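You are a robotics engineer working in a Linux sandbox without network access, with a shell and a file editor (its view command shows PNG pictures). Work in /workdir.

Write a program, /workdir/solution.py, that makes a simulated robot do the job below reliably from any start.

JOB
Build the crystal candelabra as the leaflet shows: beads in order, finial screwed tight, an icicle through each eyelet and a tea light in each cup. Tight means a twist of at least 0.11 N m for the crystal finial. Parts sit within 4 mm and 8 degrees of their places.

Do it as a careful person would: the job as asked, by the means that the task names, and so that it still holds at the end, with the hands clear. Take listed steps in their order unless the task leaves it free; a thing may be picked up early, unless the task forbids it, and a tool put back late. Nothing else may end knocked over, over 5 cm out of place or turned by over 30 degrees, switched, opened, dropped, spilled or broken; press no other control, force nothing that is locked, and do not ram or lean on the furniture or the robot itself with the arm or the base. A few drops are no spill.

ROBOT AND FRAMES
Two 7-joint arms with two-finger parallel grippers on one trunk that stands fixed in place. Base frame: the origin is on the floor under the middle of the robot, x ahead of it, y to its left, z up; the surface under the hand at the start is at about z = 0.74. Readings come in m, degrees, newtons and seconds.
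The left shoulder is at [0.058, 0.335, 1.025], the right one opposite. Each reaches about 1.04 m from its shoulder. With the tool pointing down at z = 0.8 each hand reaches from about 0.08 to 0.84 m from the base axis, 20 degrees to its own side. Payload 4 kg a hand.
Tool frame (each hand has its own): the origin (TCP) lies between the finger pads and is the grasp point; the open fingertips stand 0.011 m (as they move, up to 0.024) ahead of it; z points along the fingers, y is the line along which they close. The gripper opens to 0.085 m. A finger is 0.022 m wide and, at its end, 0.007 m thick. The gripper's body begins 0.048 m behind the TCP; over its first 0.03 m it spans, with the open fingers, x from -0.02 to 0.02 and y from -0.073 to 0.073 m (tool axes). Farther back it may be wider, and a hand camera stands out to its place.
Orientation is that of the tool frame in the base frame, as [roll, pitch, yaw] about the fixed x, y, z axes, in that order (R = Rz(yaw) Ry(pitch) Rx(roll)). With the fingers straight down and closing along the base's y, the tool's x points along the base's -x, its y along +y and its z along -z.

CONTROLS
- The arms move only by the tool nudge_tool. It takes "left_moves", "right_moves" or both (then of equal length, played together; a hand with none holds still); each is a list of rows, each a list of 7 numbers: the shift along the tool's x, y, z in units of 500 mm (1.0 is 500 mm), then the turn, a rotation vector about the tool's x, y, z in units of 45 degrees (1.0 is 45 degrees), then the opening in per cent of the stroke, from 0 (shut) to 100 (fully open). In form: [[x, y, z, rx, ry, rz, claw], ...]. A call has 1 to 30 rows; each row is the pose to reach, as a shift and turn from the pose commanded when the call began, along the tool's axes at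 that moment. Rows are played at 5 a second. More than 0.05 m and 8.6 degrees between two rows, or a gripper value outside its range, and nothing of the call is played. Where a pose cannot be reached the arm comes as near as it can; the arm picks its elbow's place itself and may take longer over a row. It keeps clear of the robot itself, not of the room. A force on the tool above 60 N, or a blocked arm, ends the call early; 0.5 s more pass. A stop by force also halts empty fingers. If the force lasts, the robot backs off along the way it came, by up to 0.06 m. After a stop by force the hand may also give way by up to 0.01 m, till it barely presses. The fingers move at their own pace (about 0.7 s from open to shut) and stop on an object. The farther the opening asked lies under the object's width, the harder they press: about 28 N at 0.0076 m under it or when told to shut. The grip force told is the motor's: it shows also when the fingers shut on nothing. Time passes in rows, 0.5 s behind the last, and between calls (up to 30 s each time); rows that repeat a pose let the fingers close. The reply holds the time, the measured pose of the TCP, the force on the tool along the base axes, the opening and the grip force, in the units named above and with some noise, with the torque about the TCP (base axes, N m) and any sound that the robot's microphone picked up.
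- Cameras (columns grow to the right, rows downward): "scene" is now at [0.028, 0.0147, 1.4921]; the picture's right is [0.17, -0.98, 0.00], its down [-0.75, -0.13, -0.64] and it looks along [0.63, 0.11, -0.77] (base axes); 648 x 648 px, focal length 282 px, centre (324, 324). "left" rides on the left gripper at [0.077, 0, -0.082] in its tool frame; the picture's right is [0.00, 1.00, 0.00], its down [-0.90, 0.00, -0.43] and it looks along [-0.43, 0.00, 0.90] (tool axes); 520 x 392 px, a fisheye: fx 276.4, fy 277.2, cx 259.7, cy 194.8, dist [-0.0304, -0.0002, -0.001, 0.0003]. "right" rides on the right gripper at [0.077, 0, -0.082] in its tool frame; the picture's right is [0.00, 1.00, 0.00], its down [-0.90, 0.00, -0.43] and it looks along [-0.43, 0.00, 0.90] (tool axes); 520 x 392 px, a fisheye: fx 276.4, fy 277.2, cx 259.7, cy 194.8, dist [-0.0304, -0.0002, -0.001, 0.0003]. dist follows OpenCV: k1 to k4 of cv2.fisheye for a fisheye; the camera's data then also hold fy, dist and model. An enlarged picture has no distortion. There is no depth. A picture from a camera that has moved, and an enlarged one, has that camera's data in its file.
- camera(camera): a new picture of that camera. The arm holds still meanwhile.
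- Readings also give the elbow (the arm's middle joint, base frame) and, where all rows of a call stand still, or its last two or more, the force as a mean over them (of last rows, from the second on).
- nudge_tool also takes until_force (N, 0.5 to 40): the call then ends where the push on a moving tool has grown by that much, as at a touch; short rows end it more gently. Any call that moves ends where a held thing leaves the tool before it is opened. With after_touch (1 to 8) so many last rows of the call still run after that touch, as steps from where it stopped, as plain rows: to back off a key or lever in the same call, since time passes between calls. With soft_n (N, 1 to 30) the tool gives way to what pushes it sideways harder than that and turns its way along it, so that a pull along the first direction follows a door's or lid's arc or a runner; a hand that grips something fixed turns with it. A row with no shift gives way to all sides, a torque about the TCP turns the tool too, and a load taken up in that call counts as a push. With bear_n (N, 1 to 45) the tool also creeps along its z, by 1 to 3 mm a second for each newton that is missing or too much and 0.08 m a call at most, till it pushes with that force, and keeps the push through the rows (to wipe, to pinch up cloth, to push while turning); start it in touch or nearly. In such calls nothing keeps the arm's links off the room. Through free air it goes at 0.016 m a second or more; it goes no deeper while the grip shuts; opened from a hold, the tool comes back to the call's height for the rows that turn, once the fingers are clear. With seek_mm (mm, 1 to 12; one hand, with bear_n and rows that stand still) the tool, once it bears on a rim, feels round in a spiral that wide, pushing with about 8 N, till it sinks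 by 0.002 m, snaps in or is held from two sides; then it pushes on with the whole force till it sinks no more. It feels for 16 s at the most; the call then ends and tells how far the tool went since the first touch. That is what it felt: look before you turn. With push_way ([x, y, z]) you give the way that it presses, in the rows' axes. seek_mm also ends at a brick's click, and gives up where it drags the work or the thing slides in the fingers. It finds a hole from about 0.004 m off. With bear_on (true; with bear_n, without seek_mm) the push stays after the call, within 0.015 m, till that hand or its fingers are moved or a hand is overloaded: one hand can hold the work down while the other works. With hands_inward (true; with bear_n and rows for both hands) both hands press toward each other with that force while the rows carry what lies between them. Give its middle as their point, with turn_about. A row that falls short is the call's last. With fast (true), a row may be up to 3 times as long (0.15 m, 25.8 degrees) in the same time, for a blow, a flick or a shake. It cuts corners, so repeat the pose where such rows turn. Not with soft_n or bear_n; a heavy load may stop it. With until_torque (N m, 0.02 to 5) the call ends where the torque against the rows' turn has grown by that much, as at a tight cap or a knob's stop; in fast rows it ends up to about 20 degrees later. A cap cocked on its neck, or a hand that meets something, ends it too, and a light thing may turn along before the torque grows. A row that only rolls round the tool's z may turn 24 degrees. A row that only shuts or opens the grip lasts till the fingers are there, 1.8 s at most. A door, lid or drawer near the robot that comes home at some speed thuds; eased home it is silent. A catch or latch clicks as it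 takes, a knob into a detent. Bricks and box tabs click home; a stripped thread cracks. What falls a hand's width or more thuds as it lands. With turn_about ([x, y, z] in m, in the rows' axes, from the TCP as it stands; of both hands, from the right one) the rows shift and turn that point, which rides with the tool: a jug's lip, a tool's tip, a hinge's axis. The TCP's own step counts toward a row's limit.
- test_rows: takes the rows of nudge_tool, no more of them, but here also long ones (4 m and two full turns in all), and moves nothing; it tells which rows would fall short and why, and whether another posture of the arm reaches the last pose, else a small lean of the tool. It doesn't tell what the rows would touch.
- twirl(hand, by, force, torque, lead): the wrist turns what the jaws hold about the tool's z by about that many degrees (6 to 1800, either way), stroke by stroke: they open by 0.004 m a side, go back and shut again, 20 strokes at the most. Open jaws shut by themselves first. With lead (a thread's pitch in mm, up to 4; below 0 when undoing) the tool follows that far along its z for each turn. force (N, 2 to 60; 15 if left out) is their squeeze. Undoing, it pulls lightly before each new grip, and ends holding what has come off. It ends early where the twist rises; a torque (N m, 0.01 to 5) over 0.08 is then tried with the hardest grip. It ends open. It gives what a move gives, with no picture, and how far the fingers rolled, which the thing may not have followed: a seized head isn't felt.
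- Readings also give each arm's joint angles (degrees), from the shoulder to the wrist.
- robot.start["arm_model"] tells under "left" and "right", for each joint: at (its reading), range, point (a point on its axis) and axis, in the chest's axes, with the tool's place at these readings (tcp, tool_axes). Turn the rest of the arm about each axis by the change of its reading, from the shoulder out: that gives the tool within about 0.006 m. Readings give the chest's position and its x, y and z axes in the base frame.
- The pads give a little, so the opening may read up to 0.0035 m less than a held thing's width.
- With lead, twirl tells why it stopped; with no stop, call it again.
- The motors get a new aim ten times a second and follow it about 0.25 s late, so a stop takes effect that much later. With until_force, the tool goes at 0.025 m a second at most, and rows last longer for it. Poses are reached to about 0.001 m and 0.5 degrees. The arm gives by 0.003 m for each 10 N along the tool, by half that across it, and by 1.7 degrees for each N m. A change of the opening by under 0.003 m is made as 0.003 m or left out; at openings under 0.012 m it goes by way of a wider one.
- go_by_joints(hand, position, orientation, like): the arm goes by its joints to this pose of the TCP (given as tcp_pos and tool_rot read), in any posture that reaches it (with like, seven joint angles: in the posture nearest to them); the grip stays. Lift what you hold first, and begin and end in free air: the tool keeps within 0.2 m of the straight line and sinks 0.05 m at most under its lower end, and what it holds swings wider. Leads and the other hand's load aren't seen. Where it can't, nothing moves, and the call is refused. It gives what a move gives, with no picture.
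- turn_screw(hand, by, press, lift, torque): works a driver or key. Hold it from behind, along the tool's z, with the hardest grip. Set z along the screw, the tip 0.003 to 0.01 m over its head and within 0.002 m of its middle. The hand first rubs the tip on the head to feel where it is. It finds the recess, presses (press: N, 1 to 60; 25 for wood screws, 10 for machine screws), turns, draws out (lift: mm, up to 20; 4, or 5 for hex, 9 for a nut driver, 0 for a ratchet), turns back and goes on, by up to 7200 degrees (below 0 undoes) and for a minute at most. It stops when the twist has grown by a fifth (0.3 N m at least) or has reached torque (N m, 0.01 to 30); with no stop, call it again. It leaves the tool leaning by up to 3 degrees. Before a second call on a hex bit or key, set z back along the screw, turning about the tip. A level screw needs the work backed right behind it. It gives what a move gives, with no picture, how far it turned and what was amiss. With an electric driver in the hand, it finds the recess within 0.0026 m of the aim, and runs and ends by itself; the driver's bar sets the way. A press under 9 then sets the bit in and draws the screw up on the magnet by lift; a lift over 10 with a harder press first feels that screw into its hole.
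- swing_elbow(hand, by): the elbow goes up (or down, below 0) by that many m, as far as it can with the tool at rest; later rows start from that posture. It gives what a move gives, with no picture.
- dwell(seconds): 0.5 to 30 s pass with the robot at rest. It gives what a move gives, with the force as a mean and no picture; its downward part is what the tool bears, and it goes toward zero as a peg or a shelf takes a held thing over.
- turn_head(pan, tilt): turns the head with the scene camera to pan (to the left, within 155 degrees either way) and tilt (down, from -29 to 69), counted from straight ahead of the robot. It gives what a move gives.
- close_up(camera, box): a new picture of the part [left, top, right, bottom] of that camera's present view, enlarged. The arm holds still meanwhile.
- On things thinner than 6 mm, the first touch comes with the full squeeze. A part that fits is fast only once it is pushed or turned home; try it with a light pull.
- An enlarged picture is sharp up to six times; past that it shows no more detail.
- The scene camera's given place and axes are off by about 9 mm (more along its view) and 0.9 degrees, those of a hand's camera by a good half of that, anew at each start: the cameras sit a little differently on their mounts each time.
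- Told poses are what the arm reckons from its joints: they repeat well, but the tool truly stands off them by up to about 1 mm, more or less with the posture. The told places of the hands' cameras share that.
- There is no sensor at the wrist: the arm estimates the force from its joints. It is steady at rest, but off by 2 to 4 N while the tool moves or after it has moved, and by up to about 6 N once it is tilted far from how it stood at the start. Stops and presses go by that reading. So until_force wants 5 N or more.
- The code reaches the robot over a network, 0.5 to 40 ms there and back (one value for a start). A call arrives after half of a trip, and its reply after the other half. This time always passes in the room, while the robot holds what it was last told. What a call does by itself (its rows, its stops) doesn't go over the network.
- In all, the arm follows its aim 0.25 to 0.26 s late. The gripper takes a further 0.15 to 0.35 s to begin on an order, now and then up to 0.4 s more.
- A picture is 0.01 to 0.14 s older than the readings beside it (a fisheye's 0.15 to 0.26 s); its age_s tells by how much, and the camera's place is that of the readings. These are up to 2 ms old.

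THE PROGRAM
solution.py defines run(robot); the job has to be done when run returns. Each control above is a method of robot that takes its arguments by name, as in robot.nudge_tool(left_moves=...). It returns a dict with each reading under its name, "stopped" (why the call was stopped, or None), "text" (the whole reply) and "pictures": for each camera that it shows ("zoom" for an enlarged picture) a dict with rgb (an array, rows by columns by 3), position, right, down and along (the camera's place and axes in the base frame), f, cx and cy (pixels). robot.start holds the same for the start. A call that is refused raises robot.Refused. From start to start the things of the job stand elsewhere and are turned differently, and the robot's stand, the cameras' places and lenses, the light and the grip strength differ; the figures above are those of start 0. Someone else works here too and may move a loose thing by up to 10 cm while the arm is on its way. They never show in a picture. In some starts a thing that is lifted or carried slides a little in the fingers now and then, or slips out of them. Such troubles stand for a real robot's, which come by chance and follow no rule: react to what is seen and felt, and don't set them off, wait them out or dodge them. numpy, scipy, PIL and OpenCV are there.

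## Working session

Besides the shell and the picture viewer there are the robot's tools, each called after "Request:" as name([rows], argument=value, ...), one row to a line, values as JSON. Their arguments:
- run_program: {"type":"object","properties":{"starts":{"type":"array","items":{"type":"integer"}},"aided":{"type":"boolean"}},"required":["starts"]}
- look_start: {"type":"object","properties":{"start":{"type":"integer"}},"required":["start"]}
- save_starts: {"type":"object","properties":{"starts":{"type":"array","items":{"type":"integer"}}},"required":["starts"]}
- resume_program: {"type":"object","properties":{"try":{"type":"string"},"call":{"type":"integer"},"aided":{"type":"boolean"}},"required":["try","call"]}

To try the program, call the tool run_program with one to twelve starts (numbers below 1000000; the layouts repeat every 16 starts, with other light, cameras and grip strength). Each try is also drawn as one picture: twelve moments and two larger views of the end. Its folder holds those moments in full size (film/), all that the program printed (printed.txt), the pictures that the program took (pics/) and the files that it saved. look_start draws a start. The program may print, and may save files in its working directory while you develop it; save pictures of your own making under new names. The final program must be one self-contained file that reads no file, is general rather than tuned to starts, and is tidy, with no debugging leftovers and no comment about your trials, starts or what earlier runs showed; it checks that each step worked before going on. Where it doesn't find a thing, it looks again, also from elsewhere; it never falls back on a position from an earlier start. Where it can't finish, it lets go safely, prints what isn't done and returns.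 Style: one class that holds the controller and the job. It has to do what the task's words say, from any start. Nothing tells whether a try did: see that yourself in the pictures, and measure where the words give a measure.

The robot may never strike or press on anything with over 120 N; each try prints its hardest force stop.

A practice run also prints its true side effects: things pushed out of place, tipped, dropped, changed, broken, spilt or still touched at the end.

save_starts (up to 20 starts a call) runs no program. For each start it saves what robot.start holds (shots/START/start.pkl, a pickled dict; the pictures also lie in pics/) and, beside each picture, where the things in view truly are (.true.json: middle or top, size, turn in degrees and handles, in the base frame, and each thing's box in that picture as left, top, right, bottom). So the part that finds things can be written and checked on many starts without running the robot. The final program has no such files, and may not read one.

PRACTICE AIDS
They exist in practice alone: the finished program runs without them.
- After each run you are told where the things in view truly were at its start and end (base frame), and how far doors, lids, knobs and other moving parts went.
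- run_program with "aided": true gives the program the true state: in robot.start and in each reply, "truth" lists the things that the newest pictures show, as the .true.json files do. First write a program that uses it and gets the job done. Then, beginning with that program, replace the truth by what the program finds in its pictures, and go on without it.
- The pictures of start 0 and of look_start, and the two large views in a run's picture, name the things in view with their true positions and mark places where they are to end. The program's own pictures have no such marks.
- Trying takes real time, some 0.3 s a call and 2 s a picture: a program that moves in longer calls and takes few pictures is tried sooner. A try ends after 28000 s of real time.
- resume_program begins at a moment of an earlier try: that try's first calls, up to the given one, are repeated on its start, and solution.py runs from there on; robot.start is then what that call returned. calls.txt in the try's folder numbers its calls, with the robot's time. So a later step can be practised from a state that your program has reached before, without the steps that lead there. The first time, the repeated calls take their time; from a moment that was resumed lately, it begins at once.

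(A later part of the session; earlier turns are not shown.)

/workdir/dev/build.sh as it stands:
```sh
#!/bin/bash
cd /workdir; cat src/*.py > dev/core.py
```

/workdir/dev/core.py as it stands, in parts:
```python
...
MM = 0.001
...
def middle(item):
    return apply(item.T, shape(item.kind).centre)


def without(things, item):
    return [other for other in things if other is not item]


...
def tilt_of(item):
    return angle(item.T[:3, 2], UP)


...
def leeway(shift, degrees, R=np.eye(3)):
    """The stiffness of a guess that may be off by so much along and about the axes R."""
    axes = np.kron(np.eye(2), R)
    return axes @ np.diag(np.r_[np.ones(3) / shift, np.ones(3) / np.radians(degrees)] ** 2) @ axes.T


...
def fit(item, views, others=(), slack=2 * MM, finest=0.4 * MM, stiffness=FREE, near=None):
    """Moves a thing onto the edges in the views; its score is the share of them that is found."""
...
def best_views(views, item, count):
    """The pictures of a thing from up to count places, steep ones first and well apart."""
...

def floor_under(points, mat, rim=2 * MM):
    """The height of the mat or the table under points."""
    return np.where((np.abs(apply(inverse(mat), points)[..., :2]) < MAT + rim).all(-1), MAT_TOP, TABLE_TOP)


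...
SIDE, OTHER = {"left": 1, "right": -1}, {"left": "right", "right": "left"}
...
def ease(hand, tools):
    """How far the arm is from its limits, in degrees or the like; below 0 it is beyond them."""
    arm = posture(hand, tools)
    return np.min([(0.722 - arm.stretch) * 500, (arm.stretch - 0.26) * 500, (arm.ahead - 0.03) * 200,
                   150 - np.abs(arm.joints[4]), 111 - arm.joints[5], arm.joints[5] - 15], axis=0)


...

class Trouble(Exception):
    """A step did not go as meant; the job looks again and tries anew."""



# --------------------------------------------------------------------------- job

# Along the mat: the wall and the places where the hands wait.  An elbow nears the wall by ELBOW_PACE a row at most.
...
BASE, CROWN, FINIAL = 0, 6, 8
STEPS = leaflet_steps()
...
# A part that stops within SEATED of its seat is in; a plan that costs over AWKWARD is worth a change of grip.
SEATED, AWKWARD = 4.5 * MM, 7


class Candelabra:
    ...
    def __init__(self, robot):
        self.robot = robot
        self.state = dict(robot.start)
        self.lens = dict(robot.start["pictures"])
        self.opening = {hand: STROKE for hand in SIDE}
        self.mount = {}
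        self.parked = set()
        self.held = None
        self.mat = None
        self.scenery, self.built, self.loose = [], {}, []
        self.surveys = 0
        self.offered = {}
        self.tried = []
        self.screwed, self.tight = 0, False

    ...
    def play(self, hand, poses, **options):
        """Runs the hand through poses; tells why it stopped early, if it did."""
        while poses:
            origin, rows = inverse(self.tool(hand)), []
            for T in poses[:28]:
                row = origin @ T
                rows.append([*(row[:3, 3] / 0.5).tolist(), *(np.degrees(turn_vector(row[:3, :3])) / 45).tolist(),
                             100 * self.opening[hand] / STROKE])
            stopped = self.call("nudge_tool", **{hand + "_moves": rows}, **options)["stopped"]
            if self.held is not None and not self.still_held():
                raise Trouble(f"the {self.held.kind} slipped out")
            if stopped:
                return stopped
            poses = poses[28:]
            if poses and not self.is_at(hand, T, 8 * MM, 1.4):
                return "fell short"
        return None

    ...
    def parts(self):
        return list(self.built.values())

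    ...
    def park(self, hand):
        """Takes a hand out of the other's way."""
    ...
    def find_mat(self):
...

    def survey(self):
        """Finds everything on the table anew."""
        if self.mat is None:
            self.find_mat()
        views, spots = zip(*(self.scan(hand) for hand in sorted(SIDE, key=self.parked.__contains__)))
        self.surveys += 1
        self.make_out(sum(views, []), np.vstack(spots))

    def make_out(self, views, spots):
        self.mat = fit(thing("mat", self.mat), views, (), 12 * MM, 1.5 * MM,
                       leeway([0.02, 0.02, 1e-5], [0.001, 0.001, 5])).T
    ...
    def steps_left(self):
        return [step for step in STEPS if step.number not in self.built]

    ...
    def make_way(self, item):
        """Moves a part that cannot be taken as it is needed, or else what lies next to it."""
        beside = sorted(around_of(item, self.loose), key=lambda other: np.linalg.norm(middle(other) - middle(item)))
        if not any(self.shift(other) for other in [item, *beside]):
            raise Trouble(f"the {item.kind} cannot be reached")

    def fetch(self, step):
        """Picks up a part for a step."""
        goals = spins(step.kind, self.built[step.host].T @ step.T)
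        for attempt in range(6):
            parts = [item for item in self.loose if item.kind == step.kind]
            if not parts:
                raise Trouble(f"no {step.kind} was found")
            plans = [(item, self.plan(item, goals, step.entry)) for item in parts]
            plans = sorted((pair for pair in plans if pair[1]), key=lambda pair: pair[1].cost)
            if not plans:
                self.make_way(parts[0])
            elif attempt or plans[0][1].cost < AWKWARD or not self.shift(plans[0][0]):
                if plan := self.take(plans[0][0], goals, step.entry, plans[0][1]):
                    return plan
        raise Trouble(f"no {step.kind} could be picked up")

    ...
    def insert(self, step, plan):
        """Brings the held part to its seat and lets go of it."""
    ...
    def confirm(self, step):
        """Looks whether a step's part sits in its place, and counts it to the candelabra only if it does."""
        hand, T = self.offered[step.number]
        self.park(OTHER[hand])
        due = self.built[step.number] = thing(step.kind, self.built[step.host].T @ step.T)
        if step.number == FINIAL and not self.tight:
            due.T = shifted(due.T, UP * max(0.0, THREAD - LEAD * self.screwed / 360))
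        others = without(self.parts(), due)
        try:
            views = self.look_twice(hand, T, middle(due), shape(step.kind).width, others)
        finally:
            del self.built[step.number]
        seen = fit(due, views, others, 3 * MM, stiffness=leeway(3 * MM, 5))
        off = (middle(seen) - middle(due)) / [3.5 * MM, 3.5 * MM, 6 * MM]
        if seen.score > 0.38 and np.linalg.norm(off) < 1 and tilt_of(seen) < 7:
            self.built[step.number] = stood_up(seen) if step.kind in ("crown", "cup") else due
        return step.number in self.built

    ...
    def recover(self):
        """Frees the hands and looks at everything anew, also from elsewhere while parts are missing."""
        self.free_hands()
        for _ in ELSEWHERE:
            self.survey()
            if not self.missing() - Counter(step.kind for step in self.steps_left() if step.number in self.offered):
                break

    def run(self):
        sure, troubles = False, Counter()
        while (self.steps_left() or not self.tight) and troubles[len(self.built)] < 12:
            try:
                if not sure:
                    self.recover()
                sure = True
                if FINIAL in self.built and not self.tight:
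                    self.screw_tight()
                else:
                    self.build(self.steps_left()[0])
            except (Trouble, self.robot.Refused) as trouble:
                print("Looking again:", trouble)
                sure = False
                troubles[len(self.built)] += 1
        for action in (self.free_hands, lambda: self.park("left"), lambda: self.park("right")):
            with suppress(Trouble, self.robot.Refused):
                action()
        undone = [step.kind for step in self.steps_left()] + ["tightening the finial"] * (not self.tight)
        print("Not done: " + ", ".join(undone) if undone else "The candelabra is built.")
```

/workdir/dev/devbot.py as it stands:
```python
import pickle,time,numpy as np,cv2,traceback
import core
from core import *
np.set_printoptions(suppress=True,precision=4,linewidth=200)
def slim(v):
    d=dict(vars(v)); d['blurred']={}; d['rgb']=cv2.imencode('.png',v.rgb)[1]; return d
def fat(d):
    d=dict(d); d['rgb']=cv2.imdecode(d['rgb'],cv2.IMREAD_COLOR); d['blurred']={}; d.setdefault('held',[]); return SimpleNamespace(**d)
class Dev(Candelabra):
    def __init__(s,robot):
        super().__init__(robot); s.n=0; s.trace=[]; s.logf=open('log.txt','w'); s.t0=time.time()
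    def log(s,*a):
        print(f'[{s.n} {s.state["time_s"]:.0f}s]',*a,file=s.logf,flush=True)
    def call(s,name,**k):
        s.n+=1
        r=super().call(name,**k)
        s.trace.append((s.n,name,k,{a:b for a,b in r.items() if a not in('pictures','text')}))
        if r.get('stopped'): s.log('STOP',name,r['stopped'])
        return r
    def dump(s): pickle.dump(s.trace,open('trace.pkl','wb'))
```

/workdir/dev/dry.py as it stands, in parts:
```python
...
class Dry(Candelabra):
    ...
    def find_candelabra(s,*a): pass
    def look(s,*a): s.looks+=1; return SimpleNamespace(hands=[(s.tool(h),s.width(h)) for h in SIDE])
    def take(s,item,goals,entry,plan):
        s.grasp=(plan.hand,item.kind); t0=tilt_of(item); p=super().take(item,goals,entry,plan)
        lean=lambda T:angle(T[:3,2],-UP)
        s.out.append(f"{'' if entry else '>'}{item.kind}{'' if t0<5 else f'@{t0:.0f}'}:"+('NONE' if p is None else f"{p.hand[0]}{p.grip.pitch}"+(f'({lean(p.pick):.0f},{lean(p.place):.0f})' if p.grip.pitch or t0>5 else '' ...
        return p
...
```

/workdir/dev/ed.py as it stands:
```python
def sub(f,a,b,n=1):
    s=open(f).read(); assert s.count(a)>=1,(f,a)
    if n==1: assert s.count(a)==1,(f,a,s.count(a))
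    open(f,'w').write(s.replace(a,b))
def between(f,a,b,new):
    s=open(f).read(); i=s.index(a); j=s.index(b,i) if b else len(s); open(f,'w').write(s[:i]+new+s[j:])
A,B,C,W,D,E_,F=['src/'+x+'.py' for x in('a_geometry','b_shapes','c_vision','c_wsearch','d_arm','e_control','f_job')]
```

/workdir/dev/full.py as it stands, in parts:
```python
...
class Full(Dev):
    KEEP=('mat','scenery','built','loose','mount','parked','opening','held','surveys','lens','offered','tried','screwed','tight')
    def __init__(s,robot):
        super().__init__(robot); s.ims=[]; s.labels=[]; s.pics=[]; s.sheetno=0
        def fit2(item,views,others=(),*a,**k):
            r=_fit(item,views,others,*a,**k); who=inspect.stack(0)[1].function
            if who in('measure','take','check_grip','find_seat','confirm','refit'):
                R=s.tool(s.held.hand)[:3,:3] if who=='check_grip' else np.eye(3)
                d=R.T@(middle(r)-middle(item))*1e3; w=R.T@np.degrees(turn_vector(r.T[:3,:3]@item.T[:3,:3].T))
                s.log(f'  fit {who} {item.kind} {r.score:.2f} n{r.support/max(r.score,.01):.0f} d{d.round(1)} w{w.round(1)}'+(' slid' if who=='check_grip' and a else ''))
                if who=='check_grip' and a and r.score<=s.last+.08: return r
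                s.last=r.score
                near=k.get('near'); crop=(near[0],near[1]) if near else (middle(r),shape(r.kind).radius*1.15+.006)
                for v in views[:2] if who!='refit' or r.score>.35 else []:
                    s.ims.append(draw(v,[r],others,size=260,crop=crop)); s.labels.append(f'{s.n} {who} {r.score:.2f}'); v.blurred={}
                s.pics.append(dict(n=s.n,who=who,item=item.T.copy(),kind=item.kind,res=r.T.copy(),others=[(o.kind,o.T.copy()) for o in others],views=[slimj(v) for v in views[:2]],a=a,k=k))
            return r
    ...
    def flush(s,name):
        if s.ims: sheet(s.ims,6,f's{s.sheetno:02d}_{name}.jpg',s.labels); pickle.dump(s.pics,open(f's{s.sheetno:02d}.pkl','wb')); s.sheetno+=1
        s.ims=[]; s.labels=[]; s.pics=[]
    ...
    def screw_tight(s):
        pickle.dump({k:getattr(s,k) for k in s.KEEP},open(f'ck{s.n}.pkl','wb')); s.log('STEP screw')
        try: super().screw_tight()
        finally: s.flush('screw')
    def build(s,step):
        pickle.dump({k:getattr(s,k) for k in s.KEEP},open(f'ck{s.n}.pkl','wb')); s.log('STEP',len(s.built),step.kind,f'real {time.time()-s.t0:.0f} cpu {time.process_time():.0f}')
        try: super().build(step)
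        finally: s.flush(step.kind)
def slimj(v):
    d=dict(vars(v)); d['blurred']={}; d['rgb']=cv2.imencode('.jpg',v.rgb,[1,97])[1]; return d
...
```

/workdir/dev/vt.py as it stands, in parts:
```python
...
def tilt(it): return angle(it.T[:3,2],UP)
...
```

View /workdir/m.jpg

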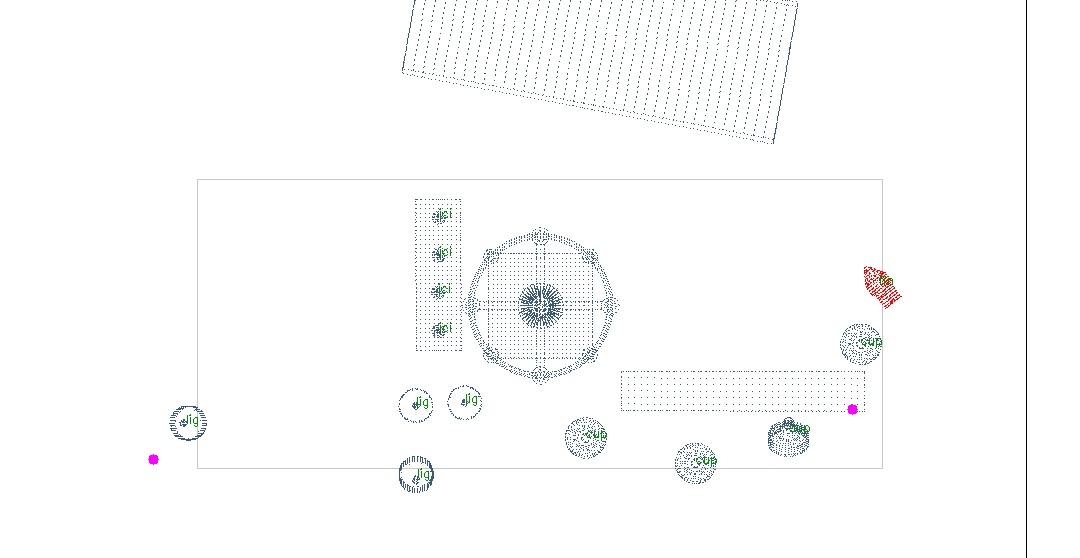

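```bash
cd /workdir && cat > /tmp/e3.py <<'EOF'
import sys; sys.path.insert(0,'dev')
from ed import *
sub(D,"111 - arm.joints[5], arm.joints[5] - 15], axis=0)","111 - arm.joints[5], arm.joints[5] - 15,\n                   165 - np.abs(arm.joints[6])], axis=0)")
EOF
python /tmp/e3.py && bash dev/build.sh && python dev/dry.py 1 | sed 's/icicle/ic/g; s/spacer/sp/g; s/light/li/g; s/ | /|/g'; grep -v "fit \|STOP\|stroke" runs/019_start13/log.txt | cut -c1-330 | sed -n '1,40p'
```

```text
1 cpu 22 robot 904s calls 477 looks 168 foot:r-45(45,45) 5.1|bead:r24(24,24)d10 1.7|sp:r-36(36,36) 3.5|ball:r0d32 1.2|sp:r12(12,12)d1 1.9|crown:l12(11,12) 1.1|bead:r0 0.3|>finial@91:r-45(49,45) 7.8|finial:r0 0.3|ic:r12(12,12) 1.3|ic:l0 0.2|ic:l0 0.9|ic:l24(24,24) 2.2|cup:r12(12,12) 0.9|cup:l0 0.4|cup:r0 0.6|cup@49:r-45(4,45) 3.1|li:r12(12,12) 2.0|li@17:l0(17,0) 1.6|li@21:r0(21,0) 1.6|li:r-12(12,12) 1.8
[118 56s] world icicle[0.625, 0.069] icicle[0.666, 0.06] icicle[0.707, 0.051] icicle[0.747, 0.041] crown[0.72, 0.299] light[0.549, 0.374]@17 light[0.547, 0.092] light[0.55, 0.156] light[0.553, 0.278] bead[0.586, -0.304] bead[0.504, 0.007] cup[0.546, -0.358] cup[0.519, -0.277] cup[0.47, -0.052] cup[0.418, -0.174] foot[0.719, -0.2
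[118 56s] STEP 1 foot real 182 cpu 19
[118 56s] take foot [ 0.719 -0.252  0.761] tilt 0 seat right -45 4.9
[128 86s]  took pitch -45 lift 0 lean 45,45 drop 0 w 0.05 F 19.9
[139 106s]  lower left 0.9 off [-0.2 -0. ] [0.3, -1.4, 2.5]
[145 113s] STEP 2 bead real 280 cpu 20
[145 113s] take bead [0.504 0.007 0.762] tilt 0 seat right 24 1.9
[158 135s]  took pitch 24 lift -3.5 lean 24,24 drop 10 w 0.0308 F 1.6
[159 136s] PRINT Looking again: the right hand did not arrive (stopped in row 1 (right hand): the held thing left the tool; the commanded pose is now the measured one)
[160 137s] HEARD thud, thud
[257 196s] world icicle[0.625, 0.069] icicle[0.666, 0.06] icicle[0.707, 0.051] icicle[0.748, 0.042] crown[0.72, 0.299] light[0.548, 0.375]@17 light[0.547, 0.092] light[0.552, 0.278] light[0.55, 0.156] bead[0.586, -0.304] cup[0.519, -0.277] cup[0.546, -0.359] cup[0.47, -0.052] cup[0.417, -0.174] spacer[0.705, -0.162] spacer[0.606
[372 267s] world icicle[0.625, 0.069] icicle[0.666, 0.06] icicle[0.707, 0.051] icicle[0.748, 0.042] crown[0.72, 0.299] light[0.549, 0.375]@16 light[0.547, 0.092] light[0.553, 0.278] light[0.55, 0.156] bead[0.586, -0.304] cup[0.519, -0.276] cup[0.47, -0.052] cup[0.546, -0.358] cup[0.417, -0.174] spacer[0.606, -0.415] spacer[0.705
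[480 331s] world icicle[0.625, 0.069] icicle[0.666, 0.06] icicle[0.707, 0.051] icicle[0.748, 0.042] crown[0.72, 0.299] light[0.548, 0.375]@17 light[0.547, 0.092] light[0.55, 0.156] light[0.553, 0.278] bead[0.586, -0.304] cup[0.519, -0.276] cup[0.546, -0.358] cup[0.47, -0.052] cup[0.418, -0.174] spacer[0.705, -0.161] spacer[0.605
[480 331s] STEP 2 bead real 688 cpu 49
[480 331s] take bead [ 0.586 -0.304  0.762] tilt 0 seat right 24 2.4
[498 367s]  took pitch 24 lift -3.5 lean 24,24 drop 10 w 0.0327 F 19.8
[511 388s]  lower left -1.2 off [-0.2 -0. ] [0.5, -2.1, 2.1]
[517 394s] STEP 3 spacer real 800 cpu 51
[517 394s] take spacer [ 0.605 -0.415  0.753] tilt 0 seat right 0 3.0
[528 410s]  took pitch 0 lift 0 lean 0,0 drop 52 w 0.0281 F 19.4
[539 427s]  lower left -1.8 off [0.3 0.1] [-0.9, 0.5, 1.2]
[545 434s] STEP 4 ball real 872 cpu 52
[545 434s] take ball [ 0.68  -0.398  0.767] tilt 0 seat right 0 1.2
[556 451s]  took pitch 0 lift 3 lean 0,0 drop 32 w 0.0429 F 19.9
[565 466s]  lower left -0.4 off [0.4 0.1] [-1.5, -0.1, 1.0]
[571 472s] STEP 5 spacer real 974 cpu 54
[571 472s] take spacer [ 0.705 -0.161  0.753] tilt 0 seat right 0 0.9
[581 486s]  took pitch 0 lift 0 lean 0,0 drop 4 w 0.0275 F 19.5
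[589 499s]  lower left -0.8 off [ 0.3 -0.3] [0.1, -0.5, 0.9]
[595 506s] STEP 6 crown real 1056 cpu 55
[595 506s] take crown [0.72  0.299 0.758] tilt 1 seat left 12 1.5
[607 529s]  took pitch 12 lift -3.5 lean 12,12 drop 0 w 0.0259 F 20.9
[615 544s]  lower left 1.4 off [0.1 0.2] [-0.7, -1.0, 4.7]
[621 550s] STEP 7 bead real 1161 cpu 58
[621 550s] PRINT Looking again: no bead was found
[713 599s] world icicle[0.625, 0.069] icicle[0.666, 0.06] icicle[0.707, 0.051] icicle[0.748, 0.042] light[0.548, 0.374]@17 light[0.547, 0.092] light[0.552, 0.278] light[0.55, 0.156] cup[0.546, -0.359] cup[0.519, -0.277] cup[0.469, -0.052] cup[0.417, -0.174] finial[0.401, -0.261]@91 base[0.628, -0.047] missing {'bead': 1}
[824 669s] world icicle[0.624, 0.069] icicle[0.665, 0.06] icicle[0.707, 0.051] icicle[0.748, 0.042] light[0.548, 0.375]@16 light[0.553, 0.278] light[0.55, 0.156] light[0.547, 0.092] cup[0.47, -0.052] cup[0.547, -0.358] cup[0.519, -0.276] cup[0.417, -0.174] finial[0.4, -0.261]@91 base[0.628, -0.047] missing {'bead': 1}
[931 735s] world icicle[0.625, 0.069] icicle[0.666, 0.06] icicle[0.707, 0.051] icicle[0.748, 0.042] light[0.548, 0.375]@17 light[0.55, 0.156] light[0.547, 0.092] light[0.553, 0.278] cup[0.519, -0.276] cup[0.546, -0.358] cup[0.47, -0.051] cup[0.417, -0.174] finial[0.4, -0.261]@90 base[0.628, -0.047] missing {'bead': 1}
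[931 735s] STEP 7 bead real 1562 cpu 88
[931 735s] PRINT Looking again: no bead was found
```

```bash
cd /workdir && cat > /tmp/e4.py <<'EOF'
import sys; sys.path.insert(0,'dev')
from ed import *
between(D,"class Trouble",None,'''class Trouble(Exception):
    """A step did not go as meant; the job looks again and tries anew until a step's troubles weigh too much."""

    def __init__(self, text, weight=2):
        super().__init__(text)
        self.weight = weight
''')
sub(E_,'''slipped out")''','''slipped out", 1)''')
sub(F,'''f"no {step.kind} was found")''','''f"no {step.kind} was found", PATIENCE / 2)''')
sub(F,'''f"the {item.kind} cannot be reached")''','''f"the {item.kind} cannot be reached", PATIENCE / 4)''')
sub(F,'''f"no {step.kind} could be picked up")''','''f"no {step.kind} could be picked up", PATIENCE / 4)''')
sub(E_,"SEATED, AWKWARD = 4.5 * MM, 7\n","SEATED, AWKWARD = 4.5 * MM, 7\nPATIENCE = 16\n")
sub(F,'''        seen = fit(due, views, others, 3 * MM, stiffness=leeway(3 * MM, 5))
        off = (middle(seen) - middle(due)) / [3.5 * MM, 3.5 * MM, 6 * MM]
        if seen.score > 0.38 and np.linalg.norm(off) < 1 and tilt_of(seen) < 7:
''','''        if seen := in_place(due, views, others):
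''')
sub(W,'''def floor_under(''','''def in_place(due, views, others):
    """A thing as it is seen, if that is upright and where it is due; else None."""
    seen = fit(due, views, others, 3 * MM, stiffness=leeway(3 * MM, 5))
    off = (middle(seen) - middle(due)) / [3.5 * MM, 3.5 * MM, 6 * MM]
    return seen if seen.score > 0.38 and np.linalg.norm(off) < 1 and tilt_of(seen) < 7 else None


def floor_under(''')
between(F,"    def run(self):",None,'''    def inspect(self):
        """Looks the finished candelabra over and strikes off the parts that have left their places."""
        self.inspected = True
        views = self.scan_all()[0]
        self.find_candelabra([self.built[BASE].T], views)
        for step in STEPS[FINIAL:]:
            part = self.built[step.number]
            if step.host not in self.built or not in_place(part, best_views(views, part, 4), without(self.parts(), part)):
                del self.built[step.number]
        if self.steps_left():
            raise Trouble(f"a {self.steps_left()[0].kind} has left its place")

    def run(self):
        setbacks = (Trouble, self.robot.Refused, ValueError, LookupError, cv2.error)
        sure, troubles = False, Counter()
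        while (self.steps_left() or not self.inspected) and troubles[len(self.built)] < PATIENCE:
            try:
                if not sure:
                    self.recover()
                sure = True
                if FINIAL in self.built and not self.tight:
                    self.screw_tight()
                elif self.steps_left():
                    self.build(self.steps_left()[0])
                else:
                    self.inspect()
            except setbacks as trouble:
                print("Looking again:", trouble)
                sure = False
                troubles[len(self.built)] += getattr(trouble, "weight", 2)
        for action in (self.free_hands, lambda: self.park("left"), lambda: self.park("right")):
            with suppress(*setbacks):
                action()
        undone = [step.kind for step in self.steps_left()] + ["tightening the finial"] * (not self.tight)
        print("Not done: " + ", ".join(undone) if undone else "The candelabra is built.")
''')
sub(E_,'''    def survey(self):
        """Finds everything on the table anew."""
        if self.mat is None:
            self.find_mat()
        views, spots = zip(*(self.scan(hand) for hand in sorted(SIDE, key=self.parked.__contains__)))
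        self.surveys += 1
        self.make_out(sum(views, []), np.vstack(spots))

    def make_out(self, views, spots):
''','''    def scan_all(self):
        """Both hands' pictures of the table, and the spots in space that calibrating their cameras gave."""
        if self.mat is None:
            self.find_mat()
        views, spots = zip(*(self.scan(hand) for hand in sorted(SIDE, key=self.parked.__contains__)))
        self.surveys += 1
        return sum(views, []), np.vstack(spots)

    def make_out(self, views, spots):
        """Finds everything on the table anew."""
''')
sub(F,"            self.survey()\n","            self.make_out(*self.scan_all())\n")
f='dev/full.py'
sub(f,"'confirm','refit')","'in_place','refit')")
sub(f,"    def take(s,item,goals,entry,plan):",'''    def inspect(s):
        pickle.dump({k:getattr(s,k) for k in s.KEEP},open(f'ck{s.n}.pkl','wb')); s.log('STEP inspect'); sa=s.scan_all
        def scan():
            v,x=sa(); pickle.dump(dict(views=[slimj(w) for w in v],spots=x,mat=s.mat,scenery=s.scenery,built=s.built,loose=s.loose),open('scan99.pkl','wb')); return v,x
        s.scan_all=scan
        try: super().inspect()
        finally: s.flush('inspect'); s.scan_all=sa
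    def measure(s,item,views):
        r=super().measure(item,views); s.log(f'  measured {r.score if hasattr(r,"score") else -1:.2f} tilt {tilt(r):.0f} d{((middle(r)-middle(item))*1e3).round(1)}'); return r
    def take(s,item,goals,entry,plan):''')
sub(f,"'screwed','tight')","'screwed','tight','inspected')")
EOF
python /tmp/e4.py && bash dev/build.sh && python dev/dry.py 3 | cut -c1-200; cat solution.py; cat dev/sm.py; df -h /workdir | tail -1; du -sh runs
```

```text
3 cpu 21 robot 949s calls 525 looks 176 foot:r36(36,36)d54 6.4 | bead:r24(24,24)d10 1.8 | spacer:r0d52 3.3 | ball:r12(12,12)d32 1.4 | spacer:l12(12,12)d1 1.7 | crown:l0 0.9 | bead:r-12(12,12) 0.9 | >f
import sys
sys.path.insert(0,'/workdir/dev')
from full import *
def run(robot): go(robot)
# compact summary of runs: python dev/sm.py 018 [start]
import sys,glob,re
for d in sorted(glob.glob(f'/workdir/runs/{sys.argv[1]}_start{sys.argv[2] if len(sys.argv)>2 else "*"}')):
    print('==',d.split('/')[-1]); L=open(d+'/log.txt').read().split('\n'); step=''; tw=[]
    for l in L:
        if ' STEP ' in l: step=' '.join(l.split()[3:5]); continue
        m=re.search(r'fit (\w+) (\w+) ([\d.]+) n(\d+) d\[(.*?)\] w\[(.*?)\]',l)
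        if m:
            dd=[abs(float(x)) for x in m[5].split()]; w=[abs(float(x)) for x in m[6].split()]
            if m[1]!='refit' and (float(m[3])<.45 or max(dd[:2])>2.8 or dd[2]>3.5 or m[1]!='measure' and max(w)>4.5) and 'slid' not in l: print(step,'|',re.sub(' +',' ',l))
        elif 'lower left' in l:
            if float(l.split()[4])>(2 if 'finial' not in step else 7.5): print(step,'|',l)
        elif ' stroke ' in l: tw.append((int(l.split()[3]),float(l.split()[5])))
        elif ' take ' in l:
            if 'aside' in l and 'finial' not in l: print(step,'|',re.sub(' +',' ',l))
        elif ' took ' in l:
            if 'None' in l: print(step,'|',l)
        elif ' world ' in l: 
            if 'missing {}' not in l: print(l[:14],l[l.index('missing'):])
        elif 'STOP' in l and 'finial' in step: pass
        elif l.startswith('  ') or 'left the tool' in l and 'STOP' in l: pass
        elif l: print(step,'|',l.replace('PRINT Looking again','T').replace('; the commanded pose is now the measured one','')[:150])
    if tw: print('  twist',max([t for a,t in tw if a<2100]+[0]),tw[-4:])
/dev/vda        252G  6.6G   75G   9% /
5.2G	runs
```

```bash
cd /workdir && python - <<'EOF'
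import sys; sys.path.insert(0,'dev')
from ed import *
sub(E_,"self.screwed, self.tight = 0, False","self.screwed, self.tight, self.inspected = 0, False, False")
EOF
bash dev/build.sh && python -c "
import sys; sys.path.insert(0,'dev'); import full"
```

```text
(no output)
```

Request:
run_program(starts=[19,21,22,24,26,29])

```text
start 19: the program ran to its end; ended at 1451 s after 1122 calls; force stops 0; side effects: none; picture: runs/021_start19/film.png
truly, at the start (base frame, m): candelabra base middle [0.635, 0.001, 0.84], turned 84.0 degrees; silver stem foot middle [0.701, -0.116, 0.761], turned -91.0 degrees; teal crystal bead middle [0.477, 0.116, 0.762], turned -155.0 degrees; rhinestone spacer middle [0.729, 0.024, 0.753], turned -76.0 degrees; clear crystal ball middle [0.731, -0.181, 0.767], turned 150.0 degrees; rhinestone spacer middle [0.691, -0.273, 0.753], turned 169.0 degrees; candelabra crown middle [0.651, 0.395, 0.757], turned 87.0 degrees; teal crystal bead middle [0.455, -0.091, 0.762], turned -9.0 degrees; crystal peg cup middle [0.477, 0.028, 0.762], turned 20.0 degrees; gold tea light middle [0.423, 0.278, 0.764], turned -101.0 degrees; teal icicle middle [0.587, 0.204, 0.787], turned -91.0 degrees; crystal peg cup middle [0.622, -0.179, 0.765], turned -72.0 degrees; gold tea light middle [0.426, 0.467, 0.764], turned 116.0 degrees; teal icicle middle [0.629, 0.203, 0.787], turned -91.0 degrees; crystal peg cup middle [0.446, -0.212, 0.765], turned -27.0 degrees; gold tea light middle [0.522, 0.189, 0.767], turned 66.0 degrees
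truly, at the end (base frame, m): candelabra base middle [0.635, 0.001, 0.84], turned 84.0 degrees; silver stem foot middle [0.635, 0.001, 0.774], turned -93.0 degrees; teal crystal bead middle [0.635, 0.001, 0.801], turned -150.0 degrees; rhinestone spacer middle [0.635, 0.001, 0.868], turned -93.0 degrees; clear crystal ball middle [0.635, 0.001, 0.844], turned 152.0 degrees; rhinestone spacer middle [0.634, 0.001, 0.82], turned 180.0 degrees; candelabra crown middle [0.635, 0.001, 0.882], turned 84.0 degrees; teal crystal bead middle [0.635, 0.001, 0.905], turned -96.0 degrees; crystal peg cup middle [0.643, 0.078, 0.893], turned -42.0 degrees; gold tea light middle [0.559, 0.009, 0.92], turned -136.0 degrees; teal icicle middle [0.574, -0.049, 0.865], turned -110.0 degrees; crystal peg cup middle [0.713, -0.007, 0.893], turned 29.0 degrees; gold tea light middle [0.628, -0.077, 0.92], turned 50.0 degrees; teal icicle middle [0.586, 0.061, 0.865], turned -109.0 degrees; crystal peg cup middle [0.627, -0.077, 0.893], turned -15.0 degrees; gold tea light middle [0.713, -0.007, 0.92], turned 76.0 degrees
built 20 calls 1122

start 21: the program ran to its end; ended at 1627 s after 1432 calls; force stops 0; side effects: none; picture: runs/021_start21/film.png
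truly, at the start (base frame, m): candelabra base middle [0.636, -0.022, 0.84], turned -84.0 degrees; silver stem foot middle [0.742, -0.048, 0.761], turned 98.0 degrees; teal crystal bead middle [0.445, -0.238, 0.762], turned -6.0 degrees; rhinestone spacer middle [0.737, 0.017, 0.753], turned -119.0 degrees; clear crystal ball middle [0.685, -0.267, 0.767], turned -166.0 degrees; rhinestone spacer middle [0.708, -0.387, 0.753], turned -14.0 degrees; candelabra crown middle [0.628, 0.242, 0.757], turned -86.0 degrees; teal crystal bead middle [0.434, -0.028, 0.762], turned 171.0 degrees; crystal peg cup middle [0.489, -0.382, 0.765], turned -41.0 degrees; gold tea light middle [0.446, 0.203, 0.767], turned -60.0 degrees; teal icicle middle [0.574, 0.096, 0.787], turned -86.0 degrees; crystal peg cup middle [0.583, -0.203, 0.762], turned -166.0 degrees; gold tea light middle [0.41, 0.322, 0.767], turned 174.0 degrees; teal icicle middle [0.616, 0.099, 0.787], turned -86.0 degrees; crystal peg cup middle [0.444, -0.14, 0.765], turned -11.0 degrees; gold tea light middle [0.479, 0.367, 0.765], turned -163.0 degrees
truly, at the end (base frame, m): candelabra base middle [0.636, -0.022, 0.84], turned -85.0 degrees; silver stem foot middle [0.636, -0.021, 0.774], turned 139.0 degrees; teal crystal bead middle [0.636, -0.022, 0.905], turned -113.0 degrees; rhinestone spacer middle [0.636, -0.022, 0.868], turned -130.0 degrees; clear crystal ball middle [0.637, -0.022, 0.844], turned -133.0 degrees; rhinestone spacer middle [0.637, -0.022, 0.82], turned 31.0 degrees; candelabra crown middle [0.636, -0.022, 0.882], turned -175.0 degrees; teal crystal bead middle [0.636, -0.022, 0.801], turned -173.0 degrees; crystal peg cup middle [0.558, -0.028, 0.893], turned 1.0 degrees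; gold tea light middle [0.629, 0.056, 0.92], turned -53.0 degrees; teal icicle middle [0.576, 0.029, 0.865], turned -85.0 degrees; crystal peg cup middle [0.642, -0.1, 0.893], turned -83.0 degrees; gold tea light middle [0.642, -0.099, 0.92], turned -14.0 degrees; teal icicle middle [0.696, -0.073, 0.865], turned -53.0 degrees; crystal peg cup middle [0.629, 0.056, 0.893], turned -141.0 degrees; gold tea light middle [0.558, -0.027, 0.92], turned 120.0 degrees
built 19 calls 1432

start 22: the program ran to its end; ended at 1582 s after 1336 calls; force stops 0; side effects: none; picture: runs/021_start22/film.png
truly, at the start (base frame, m): candelabra base middle [0.525, -0.005, 0.84], turned 111.0 degrees; silver stem foot middle [0.6, -0.218, 0.761], turned 147.0 degrees; teal crystal bead middle [0.516, -0.111, 0.762], turned -94.0 degrees; rhinestone spacer middle [0.604, -0.139, 0.753], turned 72.0 degrees; clear crystal ball middle [0.68, -0.287, 0.759], turned 180.0 degrees; rhinestone spacer middle [0.333, -0.182, 0.753], turned 145.0 degrees; candelabra crown middle [0.555, 0.257, 0.757], turned -94.0 degrees; teal crystal bead middle [0.44, -0.241, 0.762], turned 85.0 degrees; crystal peg cup middle [0.327, 0.049, 0.765], turned -3.0 degrees; gold tea light middle [0.321, 0.138, 0.765], turned -71.0 degrees; teal icicle middle [0.481, 0.12, 0.787], turned -94.0 degrees; crystal peg cup middle [0.482, -0.182, 0.765], turned 172.0 degrees; gold tea light middle [0.417, 0.111, 0.767], turned -130.0 degrees; teal icicle middle [0.523, 0.117, 0.787], turned -94.0 degrees; crystal peg cup middle [0.29, -0.3, 0.757], turned 10.0 degrees; gold tea light middle [0.327, 0.307, 0.764], turned 44.0 degrees
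truly, at the end (base frame, m): candelabra base middle [0.528, -0.002, 0.84], turned 107.0 degrees; silver stem foot middle [0.528, -0.003, 0.774], turned 158.0 degrees; teal crystal bead middle [0.528, -0.003, 0.801], turned -71.0 degrees; rhinestone spacer middle [0.528, -0.003, 0.82], turned 80.0 degrees; clear crystal ball middle [0.528, -0.003, 0.844], turned -153.0 degrees; rhinestone spacer middle [0.528, -0.002, 0.868], turned -138.0 degrees; candelabra crown middle [0.528, -0.003, 0.882], turned -163.0 degrees; teal crystal bead middle [0.529, -0.002, 0.905], turned 171.0 degrees; crystal peg cup middle [0.506, 0.072, 0.893], turned 16.0 degrees; gold tea light middle [0.454, -0.025, 0.92], turned -127.0 degrees; teal icicle middle [0.565, 0.067, 0.865], turned -112.0 degrees; crystal peg cup middle [0.454, -0.025, 0.893], turned -176.0 degrees; gold tea light middle [0.604, 0.02, 0.92], turned -145.0 degrees; teal icicle middle [0.598, -0.04, 0.865], turned -87.0 degrees; crystal peg cup middle [0.55, -0.077, 0.893], turned 45.0 degrees; gold tea light middle [0.551, -0.077, 0.92], turned 118.0 degrees
built 18 calls 1336

start 24: the program ran to its end; ended at 1388 s after 970 calls; force stops 0; side effects: none; picture: runs/021_start24/film.png
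truly, at the start (base frame, m): candelabra base middle [0.566, 0.076, 0.84], turned -4.0 degrees; silver stem foot middle [0.696, -0.056, 0.761], turned 157.0 degrees; teal crystal bead middle [0.381, -0.057, 0.756], turned -74.0 degrees; rhinestone spacer middle [0.737, 0.051, 0.749], turned -16.0 degrees; clear crystal ball middle [0.754, -0.235, 0.767], turned -3.0 degrees; rhinestone spacer middle [0.454, -0.217, 0.753], turned 158.0 degrees; candelabra crown middle [0.568, 0.397, 0.757], turned 5.0 degrees; teal crystal bead middle [0.591, -0.163, 0.762], turned -35.0 degrees; crystal peg cup middle [0.591, -0.043, 0.765], turned -175.0 degrees; gold tea light middle [0.422, 0.497, 0.759], turned -22.0 degrees; teal icicle middle [0.54, 0.183, 0.787], turned -83.0 degrees; crystal peg cup middle [0.44, -0.138, 0.765], turned 169.0 degrees; gold tea light middle [0.368, 0.199, 0.764], turned 128.0 degrees; teal icicle middle [0.581, 0.188, 0.787], turned -83.0 degrees; crystal peg cup middle [0.636, -0.245, 0.765], turned -116.0 degrees; gold tea light middle [0.362, 0.421, 0.767], turned -166.0 degrees
truly, at the end (base frame, m): candelabra base middle [0.565, 0.076, 0.84], turned -4.0 degrees; silver stem foot middle [0.565, 0.076, 0.774], turned -161.0 degrees; teal crystal bead middle [0.566, 0.076, 0.905], turned 121.0 degrees; rhinestone spacer middle [0.566, 0.076, 0.82], turned 5.0 degrees; clear crystal ball middle [0.565, 0.077, 0.844], turned 10.0 degrees; rhinestone spacer middle [0.566, 0.076, 0.868], turned -170.0 degrees; candelabra crown middle [0.566, 0.076, 0.882], turned -4.0 degrees; teal crystal bead middle [0.565, 0.076, 0.801], turned 9.0 degrees; crystal peg cup middle [0.561, -0.002, 0.893], turned 163.0 degrees; gold tea light middle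 [0.643, 0.07, 0.92], turned -63.0 degrees; teal icicle middle [0.618, 0.017, 0.865], turned -96.0 degrees; crystal peg cup middle [0.488, 0.081, 0.893], turned -162.0 degrees; gold tea light middle [0.489, 0.082, 0.92], turned 98.0 degrees; teal icicle middle [0.508, 0.025, 0.865], turned -108.0 degrees; crystal peg cup middle [0.571, 0.154, 0.893], turned -155.0 degrees; gold tea light middle [0.561, -0.003, 0.92], turned 168.0 degrees
built 20 calls 970

start 26: the program ran to its end; ended at 2005 s after 1813 calls; force stops 0; side effects: none; picture: runs/021_start26/film.png
truly, at the start (base frame, m): candelabra base middle [0.545, 0.186, 0.84], turned -76.0 degrees; silver stem foot middle [0.696, 0.089, 0.761], turned -55.0 degrees; teal crystal bead middle [0.609, -0.125, 0.762], turned 108.0 degrees; rhinestone spacer middle [0.676, 0.212, 0.753], turned 176.0 degrees; clear crystal ball middle [0.705, -0.106, 0.767], turned 107.0 degrees; rhinestone spacer middle [0.463, 0.155, 0.753], turned 102.0 degrees; candelabra crown middle [0.505, 0.522, 0.757], turned -128.0 degrees; teal crystal bead middle [0.683, -0.22, 0.754], turned 131.0 degrees; crystal peg cup middle [0.465, -0.214, 0.765], turned -166.0 degrees; gold tea light middle [0.312, 0.338, 0.765], turned -6.0 degrees; teal icicle middle [0.491, 0.289, 0.787], turned -76.0 degrees; crystal peg cup middle [0.391, 0.156, 0.765], turned -96.0 degrees; gold tea light middle [0.435, 0.243, 0.767], turned -81.0 degrees; teal icicle middle [0.532, 0.299, 0.787], turned -76.0 degrees; crystal peg cup middle [0.431, -0.028, 0.765], turned 43.0 degrees; gold tea light middle [0.279, 0.458, 0.764], turned -45.0 degrees
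truly, at the end (base frame, m): candelabra base middle [0.545, 0.186, 0.84], turned -76.0 degrees; silver stem foot middle [0.545, 0.185, 0.774], turned -33.0 degrees; teal crystal bead middle [0.546, 0.185, 0.801], turned 168.0 degrees; rhinestone spacer middle [0.546, 0.185, 0.82], turned 167.0 degrees; clear crystal ball middle [0.546, 0.185, 0.844], turned 159.0 degrees; rhinestone spacer middle [0.546, 0.185, 0.868], turned 130.0 degrees; candelabra crown middle [0.546, 0.185, 0.882], turned -167.0 degrees; teal crystal bead middle [0.545, 0.186, 0.905], turned -113.0 degrees; crystal peg cup middle [0.47, 0.168, 0.893], turned -126.0 degrees; gold tea light middle [0.311, 0.337, 0.765], turned -6.0 degrees; teal icicle middle [0.613, 0.144, 0.865], turned -93.0 degrees; crystal peg cup middle [0.622, 0.203, 0.893], turned -66.0 degrees; gold tea light middle [0.527, 0.263, 0.92], turned -34.0 degrees; teal icicle middle [0.505, 0.118, 0.865], turned -94.0 degrees; crystal peg cup middle [0.528, 0.262, 0.893], turned 113.0 degrees; gold tea light middle [0.278, 0.457, 0.764], turned -45.0 degrees
built 18 calls 1813

start 29: the program ran to its end; ended at 1258 s after 926 calls; force stops 0; side effects: none; picture: runs/021_start29/film.png
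truly, at the start (base frame, m): candelabra base middle [0.628, -0.047, 0.84], turned -103.0 degrees; silver stem foot middle [0.718, -0.251, 0.761], turned -58.0 degrees; teal crystal bead middle [0.503, 0.006, 0.762], turned 2.0 degrees; rhinestone spacer middle [0.705, -0.161, 0.753], turned -153.0 degrees; clear crystal ball middle [0.68, -0.398, 0.767], turned 13.0 degrees; rhinestone spacer middle [0.605, -0.415, 0.753], turned 29.0 degrees; candelabra crown middle [0.72, 0.3, 0.757], turned 106.0 degrees; teal crystal bead middle [0.586, -0.304, 0.762], turned -103.0 degrees; crystal peg cup middle [0.417, -0.174, 0.765], turned -76.0 degrees; gold tea light middle [0.548, 0.375, 0.764], turned -89.0 degrees; teal icicle middle [0.625, 0.069, 0.787], turned -103.0 degrees; crystal peg cup middle [0.519, -0.277, 0.765], turned -121.0 degrees; gold tea light middle [0.552, 0.278, 0.767], turned 83.0 degrees; teal icicle middle [0.666, 0.06, 0.787], turned -103.0 degrees; crystal peg cup middle [0.47, -0.052, 0.765], turned -126.0 degrees; gold tea light middle [0.55, 0.156, 0.767], turned -103.0 degrees
truly, at the end (base frame, m): candelabra base middle [0.628, -0.047, 0.84], turned -103.0 degrees; silver stem foot middle [0.628, -0.046, 0.774], turned -3.0 degrees; teal crystal bead middle [0.627, -0.046, 0.801], turned 6.0 degrees; rhinestone spacer middle [0.628, -0.047, 0.868], turned -138.0 degrees; clear crystal ball middle [0.627, -0.047, 0.844], turned 42.0 degrees; rhinestone spacer middle [0.629, -0.047, 0.82], turned 73.0 degrees; candelabra crown middle [0.628, -0.047, 0.882], turned 167.0 degrees; teal crystal bead middle [0.628, -0.047, 0.905], turned -77.0 degrees; crystal peg cup middle [0.61, -0.123, 0.893], turned -75.0 degrees; gold tea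 light middle [0.551, -0.028, 0.92], turned -153.0 degrees; teal icicle middle [0.694, -0.006, 0.865], turned -64.0 degrees; crystal peg cup middle [0.552, -0.029, 0.893], turned -90.0 degrees; gold tea light middle [0.645, 0.03, 0.92], turned 67.0 degrees; teal icicle middle [0.587, 0.019, 0.865], turned -114.0 degrees; crystal peg cup middle [0.645, 0.03, 0.893], turned -106.0 degrees; gold tea light middle [0.703, -0.064, 0.92], turned -126.0 degrees
built 20 calls 926
```

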